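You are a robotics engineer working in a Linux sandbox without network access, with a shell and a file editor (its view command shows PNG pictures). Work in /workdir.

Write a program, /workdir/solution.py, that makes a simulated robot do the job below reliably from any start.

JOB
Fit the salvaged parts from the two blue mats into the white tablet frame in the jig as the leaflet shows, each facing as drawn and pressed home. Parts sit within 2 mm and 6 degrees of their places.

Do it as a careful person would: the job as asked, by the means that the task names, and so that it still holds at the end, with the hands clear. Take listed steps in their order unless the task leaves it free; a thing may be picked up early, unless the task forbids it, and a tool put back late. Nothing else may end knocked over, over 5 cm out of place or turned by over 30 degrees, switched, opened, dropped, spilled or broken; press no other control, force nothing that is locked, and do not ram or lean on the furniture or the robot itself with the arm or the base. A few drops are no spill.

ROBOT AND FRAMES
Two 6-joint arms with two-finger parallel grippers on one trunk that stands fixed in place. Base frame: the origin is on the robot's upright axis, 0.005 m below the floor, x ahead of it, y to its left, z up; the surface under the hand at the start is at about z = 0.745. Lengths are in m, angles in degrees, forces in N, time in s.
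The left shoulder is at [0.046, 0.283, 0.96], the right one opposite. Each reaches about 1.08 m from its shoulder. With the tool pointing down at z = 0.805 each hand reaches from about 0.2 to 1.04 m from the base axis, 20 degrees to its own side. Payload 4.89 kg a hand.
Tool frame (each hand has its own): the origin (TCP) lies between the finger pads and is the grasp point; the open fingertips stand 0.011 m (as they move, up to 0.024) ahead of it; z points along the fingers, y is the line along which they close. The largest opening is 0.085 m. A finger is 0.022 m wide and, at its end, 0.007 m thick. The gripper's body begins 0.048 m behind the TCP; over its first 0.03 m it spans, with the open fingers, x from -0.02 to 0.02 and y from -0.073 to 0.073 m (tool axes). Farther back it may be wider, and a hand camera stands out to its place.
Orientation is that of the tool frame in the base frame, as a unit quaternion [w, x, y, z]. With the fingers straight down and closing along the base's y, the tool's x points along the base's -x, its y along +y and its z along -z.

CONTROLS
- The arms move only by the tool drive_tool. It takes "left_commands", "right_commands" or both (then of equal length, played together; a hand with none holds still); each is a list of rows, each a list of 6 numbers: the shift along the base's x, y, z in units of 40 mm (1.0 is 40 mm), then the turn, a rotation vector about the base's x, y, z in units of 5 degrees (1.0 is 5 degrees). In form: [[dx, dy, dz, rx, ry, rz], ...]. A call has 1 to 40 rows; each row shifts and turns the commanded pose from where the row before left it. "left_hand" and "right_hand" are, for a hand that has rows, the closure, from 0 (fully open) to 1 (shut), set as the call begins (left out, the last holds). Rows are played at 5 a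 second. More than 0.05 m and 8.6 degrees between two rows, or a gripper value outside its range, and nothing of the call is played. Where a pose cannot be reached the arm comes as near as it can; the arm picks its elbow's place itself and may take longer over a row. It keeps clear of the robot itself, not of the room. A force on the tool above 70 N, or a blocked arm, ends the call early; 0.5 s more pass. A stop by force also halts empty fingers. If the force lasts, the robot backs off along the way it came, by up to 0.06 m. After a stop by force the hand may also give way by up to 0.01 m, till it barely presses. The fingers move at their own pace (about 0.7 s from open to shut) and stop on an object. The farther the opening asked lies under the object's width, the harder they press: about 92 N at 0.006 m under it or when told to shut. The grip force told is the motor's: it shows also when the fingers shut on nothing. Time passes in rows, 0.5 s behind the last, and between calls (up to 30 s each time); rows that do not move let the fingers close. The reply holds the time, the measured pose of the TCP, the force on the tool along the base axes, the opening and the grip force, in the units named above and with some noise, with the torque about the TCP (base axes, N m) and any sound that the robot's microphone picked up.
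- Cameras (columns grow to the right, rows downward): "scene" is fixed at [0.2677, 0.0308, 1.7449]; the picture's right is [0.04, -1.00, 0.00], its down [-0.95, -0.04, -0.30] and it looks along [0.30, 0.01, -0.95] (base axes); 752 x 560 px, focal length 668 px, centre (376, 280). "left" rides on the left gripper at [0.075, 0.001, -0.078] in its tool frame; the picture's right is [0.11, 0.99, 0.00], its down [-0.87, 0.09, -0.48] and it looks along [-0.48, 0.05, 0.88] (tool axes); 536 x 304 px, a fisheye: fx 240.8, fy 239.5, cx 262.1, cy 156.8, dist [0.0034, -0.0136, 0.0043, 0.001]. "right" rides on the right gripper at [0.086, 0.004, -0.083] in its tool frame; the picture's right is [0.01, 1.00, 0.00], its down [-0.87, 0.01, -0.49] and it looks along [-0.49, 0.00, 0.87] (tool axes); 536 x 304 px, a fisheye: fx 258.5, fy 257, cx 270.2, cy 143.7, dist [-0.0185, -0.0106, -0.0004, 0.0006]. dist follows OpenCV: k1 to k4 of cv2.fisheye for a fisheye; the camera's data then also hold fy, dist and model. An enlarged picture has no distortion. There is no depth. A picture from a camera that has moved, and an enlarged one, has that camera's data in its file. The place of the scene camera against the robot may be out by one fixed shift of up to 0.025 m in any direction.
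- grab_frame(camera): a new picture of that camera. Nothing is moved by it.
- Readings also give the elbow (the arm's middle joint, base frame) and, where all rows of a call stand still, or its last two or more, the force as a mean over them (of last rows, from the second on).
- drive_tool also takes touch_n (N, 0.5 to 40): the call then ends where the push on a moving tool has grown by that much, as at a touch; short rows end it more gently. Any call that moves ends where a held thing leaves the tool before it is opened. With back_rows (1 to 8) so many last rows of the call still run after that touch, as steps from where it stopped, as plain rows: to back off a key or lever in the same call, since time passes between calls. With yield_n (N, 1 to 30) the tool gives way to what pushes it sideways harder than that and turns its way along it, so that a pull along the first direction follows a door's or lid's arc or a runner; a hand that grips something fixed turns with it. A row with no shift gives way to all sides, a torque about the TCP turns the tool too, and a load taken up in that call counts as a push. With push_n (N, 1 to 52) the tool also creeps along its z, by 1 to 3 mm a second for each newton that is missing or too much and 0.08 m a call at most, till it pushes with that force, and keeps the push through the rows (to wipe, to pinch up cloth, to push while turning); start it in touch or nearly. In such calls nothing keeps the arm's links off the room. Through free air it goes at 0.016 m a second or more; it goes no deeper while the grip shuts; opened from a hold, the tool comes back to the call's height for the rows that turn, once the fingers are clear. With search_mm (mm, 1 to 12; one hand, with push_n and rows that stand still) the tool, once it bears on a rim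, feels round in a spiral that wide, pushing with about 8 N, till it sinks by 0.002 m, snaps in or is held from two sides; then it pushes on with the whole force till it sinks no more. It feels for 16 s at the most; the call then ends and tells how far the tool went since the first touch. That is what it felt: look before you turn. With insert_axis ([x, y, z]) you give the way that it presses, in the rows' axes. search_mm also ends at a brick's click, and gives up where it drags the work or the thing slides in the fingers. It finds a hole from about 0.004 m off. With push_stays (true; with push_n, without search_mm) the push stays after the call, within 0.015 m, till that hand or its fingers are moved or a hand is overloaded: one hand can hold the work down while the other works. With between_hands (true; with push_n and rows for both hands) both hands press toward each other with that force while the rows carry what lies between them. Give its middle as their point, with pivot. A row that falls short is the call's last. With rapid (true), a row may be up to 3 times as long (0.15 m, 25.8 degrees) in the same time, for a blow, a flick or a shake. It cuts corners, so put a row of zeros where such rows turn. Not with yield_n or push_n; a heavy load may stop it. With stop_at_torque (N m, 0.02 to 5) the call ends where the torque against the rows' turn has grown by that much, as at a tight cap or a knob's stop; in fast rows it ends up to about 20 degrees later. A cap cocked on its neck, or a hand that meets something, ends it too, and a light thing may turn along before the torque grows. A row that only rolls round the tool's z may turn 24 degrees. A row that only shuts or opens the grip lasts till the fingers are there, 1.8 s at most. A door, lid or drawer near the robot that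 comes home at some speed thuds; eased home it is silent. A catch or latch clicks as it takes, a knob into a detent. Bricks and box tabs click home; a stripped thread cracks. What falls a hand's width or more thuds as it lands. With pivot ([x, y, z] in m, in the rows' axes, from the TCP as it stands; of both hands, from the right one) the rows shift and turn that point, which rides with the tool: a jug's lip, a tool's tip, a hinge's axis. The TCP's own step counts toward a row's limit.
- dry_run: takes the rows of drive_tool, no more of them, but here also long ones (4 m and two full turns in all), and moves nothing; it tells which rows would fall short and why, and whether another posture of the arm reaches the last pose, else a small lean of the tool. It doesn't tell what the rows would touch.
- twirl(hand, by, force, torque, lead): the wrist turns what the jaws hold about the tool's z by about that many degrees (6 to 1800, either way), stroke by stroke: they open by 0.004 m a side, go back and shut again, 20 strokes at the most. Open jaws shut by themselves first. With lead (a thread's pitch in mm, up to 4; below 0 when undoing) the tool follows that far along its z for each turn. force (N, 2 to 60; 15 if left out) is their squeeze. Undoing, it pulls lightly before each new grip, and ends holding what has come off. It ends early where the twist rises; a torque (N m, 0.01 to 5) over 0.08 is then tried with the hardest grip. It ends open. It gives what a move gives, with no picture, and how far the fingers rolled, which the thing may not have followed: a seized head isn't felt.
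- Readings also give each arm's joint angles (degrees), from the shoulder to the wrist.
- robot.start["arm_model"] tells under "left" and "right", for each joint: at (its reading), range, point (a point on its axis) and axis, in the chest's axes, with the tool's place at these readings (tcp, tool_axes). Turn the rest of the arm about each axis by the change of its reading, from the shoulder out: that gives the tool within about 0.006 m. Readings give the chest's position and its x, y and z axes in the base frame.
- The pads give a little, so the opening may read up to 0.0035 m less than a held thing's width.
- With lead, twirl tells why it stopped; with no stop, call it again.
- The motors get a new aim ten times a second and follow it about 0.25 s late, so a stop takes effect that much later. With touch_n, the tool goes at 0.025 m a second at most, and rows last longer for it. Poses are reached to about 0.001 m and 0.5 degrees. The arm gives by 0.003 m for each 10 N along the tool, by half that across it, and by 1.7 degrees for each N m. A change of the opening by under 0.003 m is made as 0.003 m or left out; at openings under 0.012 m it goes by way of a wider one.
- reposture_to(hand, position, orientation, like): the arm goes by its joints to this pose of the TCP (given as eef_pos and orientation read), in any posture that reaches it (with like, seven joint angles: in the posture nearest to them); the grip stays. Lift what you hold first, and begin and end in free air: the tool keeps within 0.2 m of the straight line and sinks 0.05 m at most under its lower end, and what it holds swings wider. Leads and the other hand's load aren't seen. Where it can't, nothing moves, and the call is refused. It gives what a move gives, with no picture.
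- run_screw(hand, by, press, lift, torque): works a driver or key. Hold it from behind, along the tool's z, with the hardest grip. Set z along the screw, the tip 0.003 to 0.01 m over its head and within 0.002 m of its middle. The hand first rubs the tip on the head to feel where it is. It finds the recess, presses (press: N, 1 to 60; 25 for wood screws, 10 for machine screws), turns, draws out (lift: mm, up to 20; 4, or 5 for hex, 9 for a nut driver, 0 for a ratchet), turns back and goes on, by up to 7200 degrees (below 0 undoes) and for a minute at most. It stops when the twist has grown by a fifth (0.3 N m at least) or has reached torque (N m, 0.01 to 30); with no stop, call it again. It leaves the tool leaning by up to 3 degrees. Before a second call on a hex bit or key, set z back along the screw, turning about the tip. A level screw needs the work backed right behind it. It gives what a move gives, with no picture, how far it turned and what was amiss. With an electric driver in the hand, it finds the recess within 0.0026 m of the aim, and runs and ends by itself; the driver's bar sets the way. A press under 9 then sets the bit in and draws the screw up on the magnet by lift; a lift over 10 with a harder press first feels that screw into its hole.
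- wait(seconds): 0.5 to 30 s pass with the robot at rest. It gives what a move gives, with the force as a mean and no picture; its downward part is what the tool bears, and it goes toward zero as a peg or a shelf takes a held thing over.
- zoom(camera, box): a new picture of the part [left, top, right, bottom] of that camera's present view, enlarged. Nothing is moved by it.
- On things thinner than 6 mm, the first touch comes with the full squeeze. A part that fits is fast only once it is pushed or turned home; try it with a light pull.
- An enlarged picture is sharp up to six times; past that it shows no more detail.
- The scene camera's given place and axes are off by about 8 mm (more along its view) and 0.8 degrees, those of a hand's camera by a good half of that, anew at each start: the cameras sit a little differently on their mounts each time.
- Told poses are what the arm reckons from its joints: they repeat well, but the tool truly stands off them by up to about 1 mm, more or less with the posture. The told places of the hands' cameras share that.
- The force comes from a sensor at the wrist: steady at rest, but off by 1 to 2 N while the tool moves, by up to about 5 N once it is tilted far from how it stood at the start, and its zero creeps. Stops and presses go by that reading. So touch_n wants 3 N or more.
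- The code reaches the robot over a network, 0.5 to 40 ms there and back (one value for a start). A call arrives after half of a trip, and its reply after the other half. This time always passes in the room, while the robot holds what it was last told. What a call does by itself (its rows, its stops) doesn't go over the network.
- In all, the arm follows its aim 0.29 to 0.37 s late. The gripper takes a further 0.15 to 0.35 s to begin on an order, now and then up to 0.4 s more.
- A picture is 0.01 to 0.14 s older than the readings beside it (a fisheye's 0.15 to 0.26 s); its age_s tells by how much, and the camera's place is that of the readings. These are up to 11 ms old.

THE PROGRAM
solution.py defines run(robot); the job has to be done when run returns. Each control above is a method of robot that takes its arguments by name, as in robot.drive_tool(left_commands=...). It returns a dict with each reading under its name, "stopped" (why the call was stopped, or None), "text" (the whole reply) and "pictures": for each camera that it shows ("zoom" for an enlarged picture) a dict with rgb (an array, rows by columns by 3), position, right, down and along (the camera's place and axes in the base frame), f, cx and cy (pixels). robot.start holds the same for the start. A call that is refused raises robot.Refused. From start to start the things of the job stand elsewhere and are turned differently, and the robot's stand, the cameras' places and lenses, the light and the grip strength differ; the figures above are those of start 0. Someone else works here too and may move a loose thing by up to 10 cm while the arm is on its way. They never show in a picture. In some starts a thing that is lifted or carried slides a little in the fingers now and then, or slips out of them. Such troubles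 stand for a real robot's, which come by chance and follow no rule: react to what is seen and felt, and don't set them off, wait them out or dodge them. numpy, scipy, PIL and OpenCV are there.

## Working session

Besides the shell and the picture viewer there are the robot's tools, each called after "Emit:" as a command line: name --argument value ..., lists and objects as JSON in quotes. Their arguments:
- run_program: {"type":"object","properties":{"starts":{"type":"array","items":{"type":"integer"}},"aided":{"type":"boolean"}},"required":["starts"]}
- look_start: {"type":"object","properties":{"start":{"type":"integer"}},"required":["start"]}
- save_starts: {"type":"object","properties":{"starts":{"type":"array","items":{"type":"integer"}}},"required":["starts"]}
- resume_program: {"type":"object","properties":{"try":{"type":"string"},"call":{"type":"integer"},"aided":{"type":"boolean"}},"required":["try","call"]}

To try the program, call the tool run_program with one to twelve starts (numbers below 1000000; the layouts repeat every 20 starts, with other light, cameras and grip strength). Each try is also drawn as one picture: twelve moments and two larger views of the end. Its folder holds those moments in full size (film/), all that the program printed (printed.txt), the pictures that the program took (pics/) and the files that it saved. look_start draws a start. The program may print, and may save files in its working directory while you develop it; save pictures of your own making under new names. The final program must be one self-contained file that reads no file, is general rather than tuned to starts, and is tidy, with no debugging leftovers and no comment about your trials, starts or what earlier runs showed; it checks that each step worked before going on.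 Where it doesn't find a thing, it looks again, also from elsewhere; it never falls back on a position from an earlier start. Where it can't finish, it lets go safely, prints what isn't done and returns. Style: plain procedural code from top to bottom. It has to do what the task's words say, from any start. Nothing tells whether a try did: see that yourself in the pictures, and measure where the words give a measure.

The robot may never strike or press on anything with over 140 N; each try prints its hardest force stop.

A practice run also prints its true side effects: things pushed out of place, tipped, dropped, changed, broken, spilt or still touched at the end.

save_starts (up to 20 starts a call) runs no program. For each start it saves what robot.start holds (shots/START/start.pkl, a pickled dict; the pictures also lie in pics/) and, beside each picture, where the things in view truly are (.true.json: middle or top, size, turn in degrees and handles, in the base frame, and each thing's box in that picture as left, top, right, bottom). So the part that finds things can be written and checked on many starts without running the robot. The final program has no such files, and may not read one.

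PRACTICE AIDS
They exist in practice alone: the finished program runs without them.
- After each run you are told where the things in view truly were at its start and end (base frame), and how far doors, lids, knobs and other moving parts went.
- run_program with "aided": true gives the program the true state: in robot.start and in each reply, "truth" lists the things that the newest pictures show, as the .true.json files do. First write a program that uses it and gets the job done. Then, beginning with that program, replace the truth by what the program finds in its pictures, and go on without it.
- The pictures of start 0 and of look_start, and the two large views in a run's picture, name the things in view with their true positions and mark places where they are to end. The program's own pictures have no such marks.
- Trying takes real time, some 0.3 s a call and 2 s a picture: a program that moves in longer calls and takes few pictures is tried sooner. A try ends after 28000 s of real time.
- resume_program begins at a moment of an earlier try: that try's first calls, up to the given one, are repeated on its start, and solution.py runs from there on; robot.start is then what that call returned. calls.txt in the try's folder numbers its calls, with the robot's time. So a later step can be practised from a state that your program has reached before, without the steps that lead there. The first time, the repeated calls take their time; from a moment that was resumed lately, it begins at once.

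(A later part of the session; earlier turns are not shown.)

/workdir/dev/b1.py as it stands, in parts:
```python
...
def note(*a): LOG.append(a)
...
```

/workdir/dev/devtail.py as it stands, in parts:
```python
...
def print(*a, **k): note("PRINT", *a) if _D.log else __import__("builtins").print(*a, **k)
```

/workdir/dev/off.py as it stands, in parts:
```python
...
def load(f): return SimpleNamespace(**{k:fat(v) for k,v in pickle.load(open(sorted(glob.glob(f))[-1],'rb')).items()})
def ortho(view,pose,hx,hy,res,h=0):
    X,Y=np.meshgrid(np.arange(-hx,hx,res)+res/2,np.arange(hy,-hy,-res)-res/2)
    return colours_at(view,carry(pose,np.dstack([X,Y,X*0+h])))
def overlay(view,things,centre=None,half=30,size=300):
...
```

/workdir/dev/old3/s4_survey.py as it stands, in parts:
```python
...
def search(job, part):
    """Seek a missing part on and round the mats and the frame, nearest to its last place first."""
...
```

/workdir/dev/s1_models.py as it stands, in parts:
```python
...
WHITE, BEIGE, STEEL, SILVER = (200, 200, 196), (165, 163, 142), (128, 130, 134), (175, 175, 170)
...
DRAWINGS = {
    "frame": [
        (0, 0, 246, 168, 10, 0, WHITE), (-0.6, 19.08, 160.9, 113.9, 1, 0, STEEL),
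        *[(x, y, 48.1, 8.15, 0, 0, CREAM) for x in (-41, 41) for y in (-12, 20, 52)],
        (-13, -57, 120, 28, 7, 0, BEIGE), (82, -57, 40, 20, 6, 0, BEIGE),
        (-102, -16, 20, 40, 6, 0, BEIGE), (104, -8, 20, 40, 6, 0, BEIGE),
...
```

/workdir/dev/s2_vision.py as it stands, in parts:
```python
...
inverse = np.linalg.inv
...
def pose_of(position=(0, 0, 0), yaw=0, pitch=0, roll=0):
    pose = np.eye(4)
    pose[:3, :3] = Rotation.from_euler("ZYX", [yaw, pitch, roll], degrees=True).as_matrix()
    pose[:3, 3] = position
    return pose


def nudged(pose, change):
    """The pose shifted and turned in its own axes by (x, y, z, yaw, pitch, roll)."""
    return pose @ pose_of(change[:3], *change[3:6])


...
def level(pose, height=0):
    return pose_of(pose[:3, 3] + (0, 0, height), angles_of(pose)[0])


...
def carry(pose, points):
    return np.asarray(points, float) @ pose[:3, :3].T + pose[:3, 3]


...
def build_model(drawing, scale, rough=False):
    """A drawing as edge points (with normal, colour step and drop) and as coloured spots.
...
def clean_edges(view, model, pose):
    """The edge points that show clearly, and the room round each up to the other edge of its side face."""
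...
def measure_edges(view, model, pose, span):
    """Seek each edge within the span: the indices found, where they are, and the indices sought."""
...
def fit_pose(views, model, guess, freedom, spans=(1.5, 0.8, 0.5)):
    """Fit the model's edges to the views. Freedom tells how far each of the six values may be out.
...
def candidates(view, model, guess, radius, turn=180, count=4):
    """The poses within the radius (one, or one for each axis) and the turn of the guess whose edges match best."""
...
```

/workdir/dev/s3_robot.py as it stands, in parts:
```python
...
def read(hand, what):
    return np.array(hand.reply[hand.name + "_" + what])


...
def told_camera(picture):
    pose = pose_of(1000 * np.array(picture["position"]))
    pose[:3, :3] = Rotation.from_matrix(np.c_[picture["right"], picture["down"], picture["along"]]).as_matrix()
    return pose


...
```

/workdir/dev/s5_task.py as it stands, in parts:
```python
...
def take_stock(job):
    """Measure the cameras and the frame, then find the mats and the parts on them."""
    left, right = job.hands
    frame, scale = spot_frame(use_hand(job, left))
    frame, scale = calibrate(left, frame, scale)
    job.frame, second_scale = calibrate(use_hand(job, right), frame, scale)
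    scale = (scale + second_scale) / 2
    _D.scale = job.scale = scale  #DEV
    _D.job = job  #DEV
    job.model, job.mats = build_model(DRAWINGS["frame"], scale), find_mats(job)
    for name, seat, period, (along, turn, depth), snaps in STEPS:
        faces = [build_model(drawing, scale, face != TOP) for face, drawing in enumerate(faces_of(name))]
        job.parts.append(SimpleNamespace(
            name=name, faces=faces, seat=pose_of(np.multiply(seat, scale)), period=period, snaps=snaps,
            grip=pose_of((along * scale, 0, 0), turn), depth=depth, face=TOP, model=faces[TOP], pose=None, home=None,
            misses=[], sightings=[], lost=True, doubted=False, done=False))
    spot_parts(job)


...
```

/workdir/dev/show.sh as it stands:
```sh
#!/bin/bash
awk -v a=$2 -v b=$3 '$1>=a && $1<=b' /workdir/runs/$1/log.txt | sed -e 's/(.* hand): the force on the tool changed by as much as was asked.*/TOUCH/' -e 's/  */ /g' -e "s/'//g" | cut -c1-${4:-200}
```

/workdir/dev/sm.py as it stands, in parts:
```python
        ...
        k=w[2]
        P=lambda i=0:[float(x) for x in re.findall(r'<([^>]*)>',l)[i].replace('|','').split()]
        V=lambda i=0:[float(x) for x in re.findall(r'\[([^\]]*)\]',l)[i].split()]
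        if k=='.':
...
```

```bash
cd /workdir/dev; cat > sq.sh <<'E'
#!/bin/bash
# only the unusual lines
python3 /workdir/dev/sm.py "$@" | grep -Ev '^ *[0-9]+ [a-z]+ +[lr] g[0-9./]* (h0[^ ]* )?L-?[0-9.]* (P4[0-9] )?(.snap P[-0-9]*|P[0-9]* flat-?0.[0-9]) $' | sed -e 's/real .*//'
E
chmod +x sq.sh; ./sq.sh ../runs/034_*
```

```text
../runs/034_start239
e
 172 long   l g22/2.8 L-0.9 F0.99(-1.1,-2.3,-1.2) R[-0.0 3.1 -5] e
    208 r0>seat(0,0,90,0 c9) g1/1.8 w-6.6 MISS e
    222 r0>seat(0,0,0,0 c14) g28/3.6 h0.8(-1.3,-0.5) L0.4 P4 TIPS P44 *snap P15 
 518 buzzer l g26/4.2 *snap L0.8 
 550 narrow l g28/3.8 h0.5(0.0,0.1) s0.7(-0.1,3.1) L-0.3 R[-0.3 -2.7 0] e
    586 r0>bay(0,3,90,0 c22) STOP@590 g0/1.3 w-7.4 MISS e
    600 r0>seat(0,0,90,0 c15) g23/2.8 L1.1 P44 *snap P6 
 777 batter l t1.7 g29/3.4 L0.7 P52 flat0.3 
 830 batter l g30/3.3 F0.76(0.1,0.1,0.5) L0.5 P52 flat0.4 
../runs/034_start242
espot:flex 0.599 e
 268 headph r g17/3.5 L1.2 P20 TIPS P45 *snap P24 
 639 speake r g19/3.1 L1.0 P44 P51 flat1.1 P43 P54 flat-0.2 
 798 batter l g19/3.7 L1.7 P52 flat0.5 
../runs/034_start252
e
 184 long   r g18/3.5 SLIP ex
    213 r0>seat(0,0,90,0 c6) g18/2.5 L3.3 *snap P19 
 324 side   l g20/3.7 *snap L-0.7 
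 350 camera r g19/4.0 F0.78(0.4,-0.2,-0.1) L1.1 P11 TIPS P44 *snap P43 
 483 buzzer r g20/4.4 SLIP e
    511 r0>seat(0,0,0,0 c7) g19/4.2 h0.6(0.2,-0.1) L0.6 P45 *snap P0 
 745 batter l g0/-8.2 w-6.8 MISS e
    769 r0>seat(0,40,90,25 c48) g18/3.6 L6.2 P52 flat0.4 
 814 batter l g18/3.3 L1.2 P53 flat0.4 
../runs/034_start272
e
 293 side   l g58/3.6 L0.0 P3 *snap P3 TIPS q0.60 
 386 aerial r g17/3.3 SLIP e
    413 r0>seat(0,0,0,0 c7) g17/3.5 L2.1 P43 *snap P8 
 511 narrow r g17/3.2 SLIP e
    538 r0>seat(0,0,90,0 c7) g17/3.0 L1.7 P45 *snap P7 
 717 batter l g0/-8.9 w-7.3 MISS e
    741 r0>seat(0,40,90,25 c46) g18/4.9 L6.9 P52 flat0.2 
 786 batter l g18/3.6 L0.7 P51 flat0.6 
../runs/034_start282
e
 245 headph r g44/3.4 L1.6 P19 TIPS P46 *snap P36 
 745 batter l g27/3.7 L1.7 P52 flat0.3 
../runs/034_start287
e
 133 square l g21/3.0 SLIP e
    160 l0>seat(0,0,0,0 c6) g14/2.6 L0.9 F0.97(2.6,1.1,0.0) R[-3.0 -0.3 -0] e
    188 l0>seat(0,0,0,0 c9) STOP@192 g0/-0.3 w-7.1 MISS eexex
    221 l0>seat(0,0,0,0 c10) g20/2.7 L1.5 *snap P12 
 398 camera l g37/4.5 L-1.5 P1 TIPS P44 *snap P2 
 456 aerial l GONE e
    467 l0>bay(-9,0,180,0 c16) g16/3.9 e
    488 l0>seat(0,0,0,0 c7) g20/3.8 h0.4(0.2,0.1) s0.8(-1.0,0.6) L-0.8 P44 *snap P2 
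 588 narrow l g22/3.4 SLIP e
    615 l0>seat(0,0,90,0 c8) g20/6.0 SLIP e
    636 l0>bay(0,0,0,0 c21) g31/2.5 w1.8 SLIP e
    655 l2>bay(-0,-10,90,25 c29) g19/-3.2 e
    675 TIP2 g15/-3.3 F0.99(0.8,2.5,0.1) e
    700 TIP2 g20/-2.6 eeeee
    752 TIP1 q0.48 g19/10.3 e
    777 l0>seat(0,0,90,0 c8) g15/4.1 L2.3 P45 *snap P1 
 890 speake l g16/3.5 SLIP e
    917 l0>seat(0,0,0,0 c8) g21/3.3 L2.8 P43 P52 flat-0.2 
 976 batter r g20/4.1 SLIP e
    1005 r0>seat(0,0,90,0 c10) g20/4.3 L1.1 P52 flat0.4 
1050 batter l g16/4.2 L1.1 P53 flat0.3 
../runs/034_start294
e
 258 headph r g13/3.9 L0.6 *snap P11 TIPS 
 730 batter l g21/3.0 F0.80(0.5,0.0,-0.2) L-0.4 P51 flat0.4 
../runs/034_start299
e
 176 long   l g17/2.6 L-0.4 P2 TIPS P45 *snap P13 
 537 narrow l t1.8 g18/4.2 L0.3 P44 *snap P0 
 590 speake r g17/3.5 L0.5 P45 P52 STOP@644 flat0.2 
 777 batter l g18/4.0 F0.66(1.5,0.3,1.2) FA the frame is not to be seen F0.74(-0.9,-0.5,-0.2) e
    821 r0>seat(0,0,90,0 c7) g17/4.5 h0.5(-0.1,-0.8) L0.4 P52 flat0.3 
```

```bash
cd /workdir/dev; f() { ./show.sh "$@" 420 | sed -e 's/(the readings are from after the stop)//' -e 's/the commanded pose is now the measured one//' -e 's/stops so far: 1, the hardest at 70 N//'; echo; }; f 034_start239 586 591; f 034_start287 188 193; f 034_start299 642 646; grep -h "aerial\|^46[0-9].*examine" ../runs/034_start287/log.txt | head -12 | cut -c1-130
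```

```text
586 1084 examine 0 0.869 0.200 0 <713.33 -106.49 758.67 | -69.58 0.00 0.00>
586 1084 examine 1 0.481 -0.050 1 <716.69 -103.48 769.18 | -70.07 0.00 0.00>
586 1084 examine 2 0.715 0 2 <713.24 -106.57 757.36 | -69.44 0.00 0.00>
586 1084 ===== narrow board right face 0 bay 22.156 <0.00 3.46 0.00 | 90.00 0.00 0.00>
587 1090 . r 12 {right_hand: 0.61} [ 716.7 -104.8 800.4] [-0.8 -0.2 2.4] w 34.0 g 0 
588 1091 . r 1 {right_hand: 0.61} [ 716.7 -104.8 800.4] [-1.2 -0.2 2.5] w 34.0 g 0 
589 1096 . r 18 {touch_n: 4} [ 717. -104.7 782. ] [-0.2 -0.1 3.2] w 34.0 g 0 
590 1097 . r 1 {right_hand: 0.72} [ 716.8 -104.6 783.9] [-3.2 -1.2 7.7] w 22.0 g 0  / stopped in row 1 (right hand): the force on the tool passed its limit at 70 N ; 
591 1098 . r 1 {right_hand: 0.77} [ 716.9 -104.2 784. ] [-1.5 -0.2 7.2] w 19.2 g 0 
591 1098 grip -7.379 0.2 depth 1.267 [-1.5 -0.2 7.2] <-4.13 -0.00 -23.32 | -90.00 0.00 0.00>
591 1098 PRINT Trying again: the fingers did not get the narrow board.
591 1098 ERR the fingers did not get the narrow board

188 357 examine 0 0.890 0 0 <553.60 107.67 752.06 | -158.06 0.00 0.00>
188 357 examine 1 0.423 -0.050 1 <554.57 99.53 767.52 | -155.85 0.00 0.00>
188 357 examine 2 0.830 0 0 <553.64 107.40 752.06 | -158.09 0.00 0.00>
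188 357 ===== square shield can left face 0 seat 9.001 <0.00 0.00 0.00 | 0.00 0.00 0.00>
189 364 . l 12 {left_hand: 0.7} [553.4 108.9 793.1] [-0.5 -0.2 0. ] w 25.6 g 0 
190 364 . l 1 {left_hand: 0.7} [553.5 108.9 793.1] [-0.6 -0.3 -0.1] w 25.6 g 0 
191 368 . l 17 {touch_n: 4} [553.5 108.8 776.1] [ 0. -0.1 -0.1] w 25.6 g 0 
192 370 . l 1 {left_hand: 0.82} [553.9 108.7 778.8] [-0.1 0.3 0.9] w 15.2 g 0  / stopped in row 1 (left hand): the force on the tool passed its limit at 70 N ; 
193 372 . l 1 {left_hand: 0.87} [553.9 108.7 779. ] [-0.4 0. 0.3] w 11.2 g 0 
193 372 grip -7.101 0.0 depth -0.295 [-0.4 0. 0.3] <-0.24 -0.00 -24.03 | 0.00 0.00 0.00>
193 372 PRINT Trying again: the fingers did not get the square shield can.
193 372 ERR the fingers did not get the square shield can

642 1134 . l 4 {push_n: 52, insert_axis: [0, 0, -1]} [565.1 57.5 783.9] [-1.1 0.4 52.2] w 0.0 g 52 
643 1136 . l 4 {push_n: 52, insert_axis: [0, 0, -1]} [565.1 57.5 783.9] [-0.8 -0.1 52. ] w 0.0 g 51 
643 1136 pressed [-0.8 -0.1 52. ] False [-5. 2. 0.]
644 1137 . l 5 [565.7 57.3 786.4] [-0.8 -0.2 2. ] w 0.0 g 50  / stopped in row 2 (right hand): the force on the tool passed its limit at 70 N ; 
645 1140 . l 14 [566.1 57.5 829.1] [-0.5 -0.3 0.2] w 0.0 g 50 
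646 1142 . r 5 [654.2 -73.1 800.7] [-0.5 -0.2 -0.9] w 0.0 g 47 

57 99 spot aerial block 0.752 <634.57 335.25 745.87 | -28.51 -1.32 -0.07>
456 835 ===== aerial block left face 0 seat 6.126 <0.00 0.00 0.00 | 0.00 0.00 0.00>
458 839 PRINT Trying again: the aerial block is not where it was.
458 839 ERR the aerial block is not where it was
467 857   examine 0 0.831 0.200 0 <646.94 330.27 735.89 | -178.28 0.00 0.00>
467 857   examine 1 0.414 -0.050 1 <651.27 330.05 727.32 | -87.53 0.00 0.00>
467 857   examine 2 0.914 0 2 <647.18 330.30 734.25 | -87.28 0.00 0.00>
467 857 ===== aerial block left face 0 bay 16.080 <-9.36 0.00 0.00 | 180.00 0.00 0.00>
488 902 ===== aerial block left face 0 seat 6.738 <0.00 0.00 0.00 | 0.00 0.00 0.00>
```

```bash
cd /workdir/dev; ./show.sh 034_start299 788 812 130 | grep -v ' \. '; ls ../runs/034_start299/k*frame*; ls ../runs/034_start299/pics | wc -l; cat > a.py <<'E'
exec(open('/workdir/dev/off.py').read())
k=load('../runs/034_start299/k*_frame.pkl'); m=build_model(DRAWINGS['frame'],k.scale); v=k.views[0]
p,s=fit_pose([v],m,k.frame,(3,3,1,1,.4,.4),(4,2,1.2,.8)); note(inverse(k.frame)@p,s,len(clean_edges(v,m,p)[0]),len(m.points))
for h in (0,-8,8):
  for c in candidates(v,m,nudged(level(k.frame),(0,0,h)),110,30,count=1): note(inverse(k.frame)@c)
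from PIL import Image
Image.fromarray(overlay(v,[(m,p)],half=190,size=520)).save('/tmp/v.png')
E
python3 a.py
```

```text
790 1382 grip -0.080 17.6 depth 3.958 [-0.2 0.5 0.4] <-0.23 0.00 -19.64 | 90.00 0.00 0.00>
791 1385 load [-1.26 0.24 -0.67]
794 1390 frame 0.812 <0.26 -0.19 -0.19 | -0.06 0.18 0.09>
796 1392 frame 0.663 <1.52 0.35 1.17 | -0.02 -0.24 0.05>
803 1394 frame again None
804 1398 PRINT Trying again: the frame is not to be seen.
804 1398 ERR the frame is not to be seen
812 1415 frame 0.741 <-0.95 -0.50 -0.20 | 0.09 0.02 -0.26>
../runs/034_start299/k0803_frame.pkl
426
0 0 <0.14 0.21 0.32 | 0.05 -0.17 -0.08> 0.582 648 1296
0 0 <0.00 0.00 -0.00 | 0.01 0.36 0.83>
0 0 <-0.05 -2.38 -8.04 | 0.01 0.36 0.83>
0 0 <22.55 -57.61 7.02 | -2.30 0.40 0.82>
```

View /tmp/v.png

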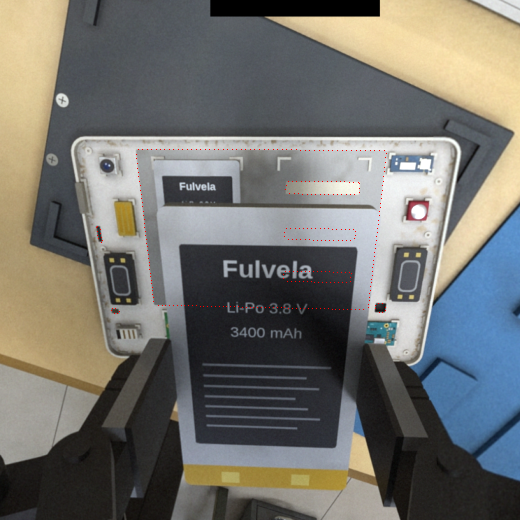

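```bash
cd /workdir/dev; cat > fv.py <<'E'
exec(open('/workdir/dev/off.py').read())
import json,re
from PIL import Image
def frame_views(r):
    """yield (call, view, frame guess, scale, done count, hand) for each track_frame picture"""
    L=open(r+'/log.txt').read().splitlines(); fix={}; hand=None; names=[]
    pics={int(os.path.basename(f).split('_')[0]):f for f in glob.glob(r+'/pics/*zoom*.png')}
    calls=[l.split() for l in open(r+'/calls.txt') if l[0].isdigit()]
    zc=[int(c[0]) for c in calls if c[3]=='zoom']; pk=sorted(pics)
    if len(zc)!=len(pk): print('count',len(zc),len(pk))
    file=dict(zip(zc,[pics[k] for k in pk]))
    P=lambda l:[float(x) for x in re.findall(r'<([^>]*)>',l)[0].replace('|','').split()]
    for l in L:
        w=l.split()
        if len(w)<4 or not w[0].isdigit(): continue
        if w[2]=='calibrate':
            fix[w[3][0]]=nudged(np.eye(4),[float(x) for x in re.findall(r'\[([^\]]*)\]',l)[0].split()]); p=P(l); frame=pose_of(p[:3],*p[3:]); scale=float(l.split(']')[1].split()[0])/1000
        if w[2]=='.': hand=w[3]; opening=float(re.search(r' w ([-\d.]+)',l).group(1))
        if w[2]=='frame' and w[3]!='again':
            f=file[int(w[0])]; j=json.load(open(f[:-4]+'.json')); j['rgb']=np.array(Image.open(f).convert('RGB'))
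            im=cv2.GaussianBlur(np.float32(j['rgb']),(0,0),.6); im*=200/np.percentile(im,90)
            frame=nudged(frame,P(l))
            yield int(w[0]),SimpleNamespace(lens=j,camera=told_camera(j)@fix[hand],image=im,blockers=[]),frame,scale,opening,float(w[3])
E
cat > a.py <<'E'
exec(open('/workdir/dev/fv.py').read())
for r in ['031_start221','031_start230','031_start235','031_start233']:
    D=[]
    for n,v,frame,scale,op,sh in frame_views('../runs/'+r):
        if n>480: break
        if op<80: continue
        rim=build_model([(0,0,246,168,12,4.4,WHITE)],scale)
        i,seen,_=measure_edges(v,rim,frame,1.5); b=inverse(frame)
        e=carry(b,v.camera[:3,3])/scale; s=carry(b,seen)/scale
        D.append(np.c_[np.tile(e,(len(i),1)),s,rim.sides[i],rim.drops[i]>0])
    D=np.vstack(D)
    for top in (1,0):
        d=D[D[:,7]==top]; side=d[:,6].astype(int); N=np.array([(1,0),(0,1),(-1,0),(0,-1)])[side]
        if len(d)<10: continue
        def err(p):
            ray=d[:,3:6]-d[:,:3]; hit=d[:,:3]+ray*((p[4]-d[:,2])/ray[:,2])[:,None]
            return (hit[:,:2]*N).sum(1)-p[side]
        o=least_squares(err,[123,84,123,84,4.4*top],loss='cauchy',f_scale=.2)
        print(r,top,np.bincount(side),o.x,np.mean(abs(o.fun)<.35).round(2))
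E
python3 a.py
```

```text
031_start221 1 [ 967 1486  939 1410] [123.82  84.43 122.44  84.19   4.41] 0.89
031_start230 1 [1031 1442  960 1650] [123.7   84.07 122.21  83.94   4.48] 0.96
031_start235 1 [ 908 1293  914 1529] [122.42  84.38 122.38  84.14   4.36] 0.85
031_start233 1 [1014 1360  952 1628] [123.69  84.26 122.39  84.1    4.44] 0.9
```

```bash
cd /workdir/dev; cat > a.py <<'E'
exec(open('/workdir/dev/fv.py').read())
rows=[]
for r in ['031_start221','031_start235']:
    for n,v,frame,scale,op,sh in frame_views('../runs/'+r):
        if op>80 and n>150: break
    print(carry(inverse(frame),v.camera[:3,3]))
    row_=[]
    for x,y in ((-123,-20),(123,-20),(60,84),(60,-84),(116,77)):
        o=np.clip(ortho(v,nudged(frame,(x*scale,y*scale,4.4)),10,10,0.1),0,255).astype(np.uint8); o[100,::6]=o[::6,100]=(255,0,0); row_.append(o)
    rows.append(np.hstack(row_))
Image.fromarray(np.vstack(rows)).save('/tmp/v.png')
E
python3 a.py
```

```text
[-23.96 -98.22 177.77]
[-22.18 -53.35 178.62]
```

View /tmp/v.png

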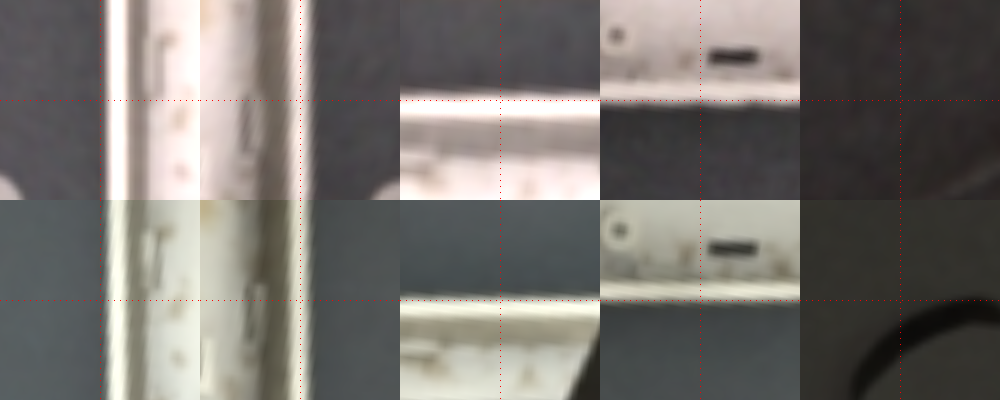

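```bash
cd /workdir/dev; ls; wc -l s1_models.py s2_vision.py s3_robot.py s4_survey.py s5_task.py; cat build.sh; cat ed.py; cat devtail.py
```

```text
L5.pkl
PP.pkl
PW.pkl
a.py
a2.py
b1.py
b2.py
b2a.py
b3.py
base.py
build.sh
cases.pkl
devtail.py
e1.py
e2.py
e3.py
e4.py
ed.py
fit2.py
fitframe.py
frame0.pkl
fv.py
geo.py
off.py
old
old2
old3
old4
old5
parts1.py
parts2.py
ps.py
q.py
s1_models.py
s2_vision.py
s3_robot.py
s4_survey.py
s5_task.py
seats.py
show.sh
sm.py
sm7.py
sq.sh
t1.py
t10.py
t11.py
t12.py
t13.py
t14.py
t15.py
t2.py
t3.py
t4.py
t5.py
t6.py
t7.py
t8.py
t9.py
tr.py
viz.py
x1.py
x10.py
x11.py
x12.py
x2.py
x3.py
x4.py
x5.py
x6.py
x7.py
x8.py
x9.py
   94 s1_models.py
  386 s2_vision.py
  173 s3_robot.py
  287 s4_survey.py
  535 s5_task.py
 1475 total
#!/bin/bash
# build.sh piece...   (dev build)
cd /workdir/dev; (cat s1_models.py; echo; echo; cat s2_vision.py s3_robot.py "$@" devtail.py) > ../solution.py; python3 -m py_compile ../solution.py
def edit(f,*pairs):
    s=open(f).read()
    for a,b in zip(pairs[::2],pairs[1::2]):
        assert s.count(a)==1,(f,s.count(a),a)
        s=s.replace(a,b)
    open(f,'w').write(s)
def swap(f,name,new):
    import re
    s=open(f).read()
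    m=re.search(r'^def %s\(.*?(?=^\n\n(?:def |# ---|[A-Z])|\Z)'%name,s,re.S|re.M); assert m,name
    open(f,'w').write(s[:m.start()]+new.strip('\n')+'\n'+s[m.end():] if new else s[:m.start()]+s[m.end()+2:])


# ---- dev only
import pickle, time, traceback
np.set_printoptions(precision=2, suppress=True, linewidth=220)
_D = SimpleNamespace(log=None, n=0, t=0.0, k=0, all=[])
def _f(a):
    if isinstance(a, np.ndarray) and a.shape == (4, 4):
        return "<%.2f %.2f %.2f | %.2f %.2f %.2f>" % (*a[:3, 3], *angles_of(a))
    if isinstance(a, (float, np.floating)):
        return "%.3f" % a
    if isinstance(a, (list, tuple)):
        return "[" + " ".join(_f(x) for x in a) + "]"
    return str(a)
def note(*a):
    s = "%d %.0f " % (_D.n, _D.t) + " ".join(_f(x) for x in a)
    if _D.log is None: print(s)
    else: _D.log.write(s + "\n"); _D.log.flush()
def keep(tag, **k):
    if _D.log is None: return
    def slim(v):
        if isinstance(v, SimpleNamespace) and hasattr(v, "image"):
            return SimpleNamespace(lens={**v.lens, "rgb": cv2.imencode(".png", np.clip(np.rint(v.lens["rgb"]), 0, 255).astype(np.uint8))[1]}, camera=v.camera, blockers=v.blockers,
                                   gain=v.image.mean(axis=(0, 1)) / v.lens["rgb"].mean(axis=(0, 1)))
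        if isinstance(v, list): return [slim(x) for x in v]
        return v
    pickle.dump({a: slim(v) for a, v in k.items()}, open("k%04d_%s.pkl" % (_D.n, tag.replace(" ", "_")), "wb"))
class _R:
    def __init__(s, r): s.r = r; s.start = r.start; s.Refused = r.Refused
    def __getattr__(s, name):
        def call(**k):
            _D.n += 1
            if _D.n > globals().get('LIMIT', 2200): raise OSError('dev call limit')
            r = getattr(s.r, name)(**k)
            _D.t = r.get("time", _D.t)
            if name in ("zoom", "grab_frame"): _D.truth = r.get("truth") or []; _D.all = (_D.all + _D.truth)[-300:]
            if name in ("drive_tool", "wait"):
                o = {a: v for a, v in k.items() if "commands" not in a}
                for h in ("left", "right"):
                    if h + "_commands" in k:
                        extra = [l for l in r["text"].split("\n") if l and not l.startswith(("left_", "right_", "time", "chest", "left joints", "right joints"))]
                        note("   .", h[0], len(k[h + "_commands"]), {a: round(v, 2) if isinstance(v, float) else v for a, v in o.items()} or "", np.array(r[h + "_eef_pos"]) * 1000, np.array(r[h + "_force"]),
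                             "w %.1f g %.0f" % (r[h + "_gripper_width"] * 1000, r[h + "_grasp_force"]), " / ".join(extra)[:400])
            return r
        return call
_run = run
def run(robot):
    _D.log = open("log.txt", "w"); t = time.time()
    try: _run(_R(robot))
    except Exception: note(traceback.format_exc()); print(traceback.format_exc()[-600:])
    note("real", time.time() - t, "cpu", time.process_time())

if "mischief" not in globals():
    def mischief(part, seat): return seat
if "mishap" not in globals():
    def mishap(*a): pass

def print(*a, **k): note("PRINT", *a) if _D.log else __import__("builtins").print(*a, **k)
```

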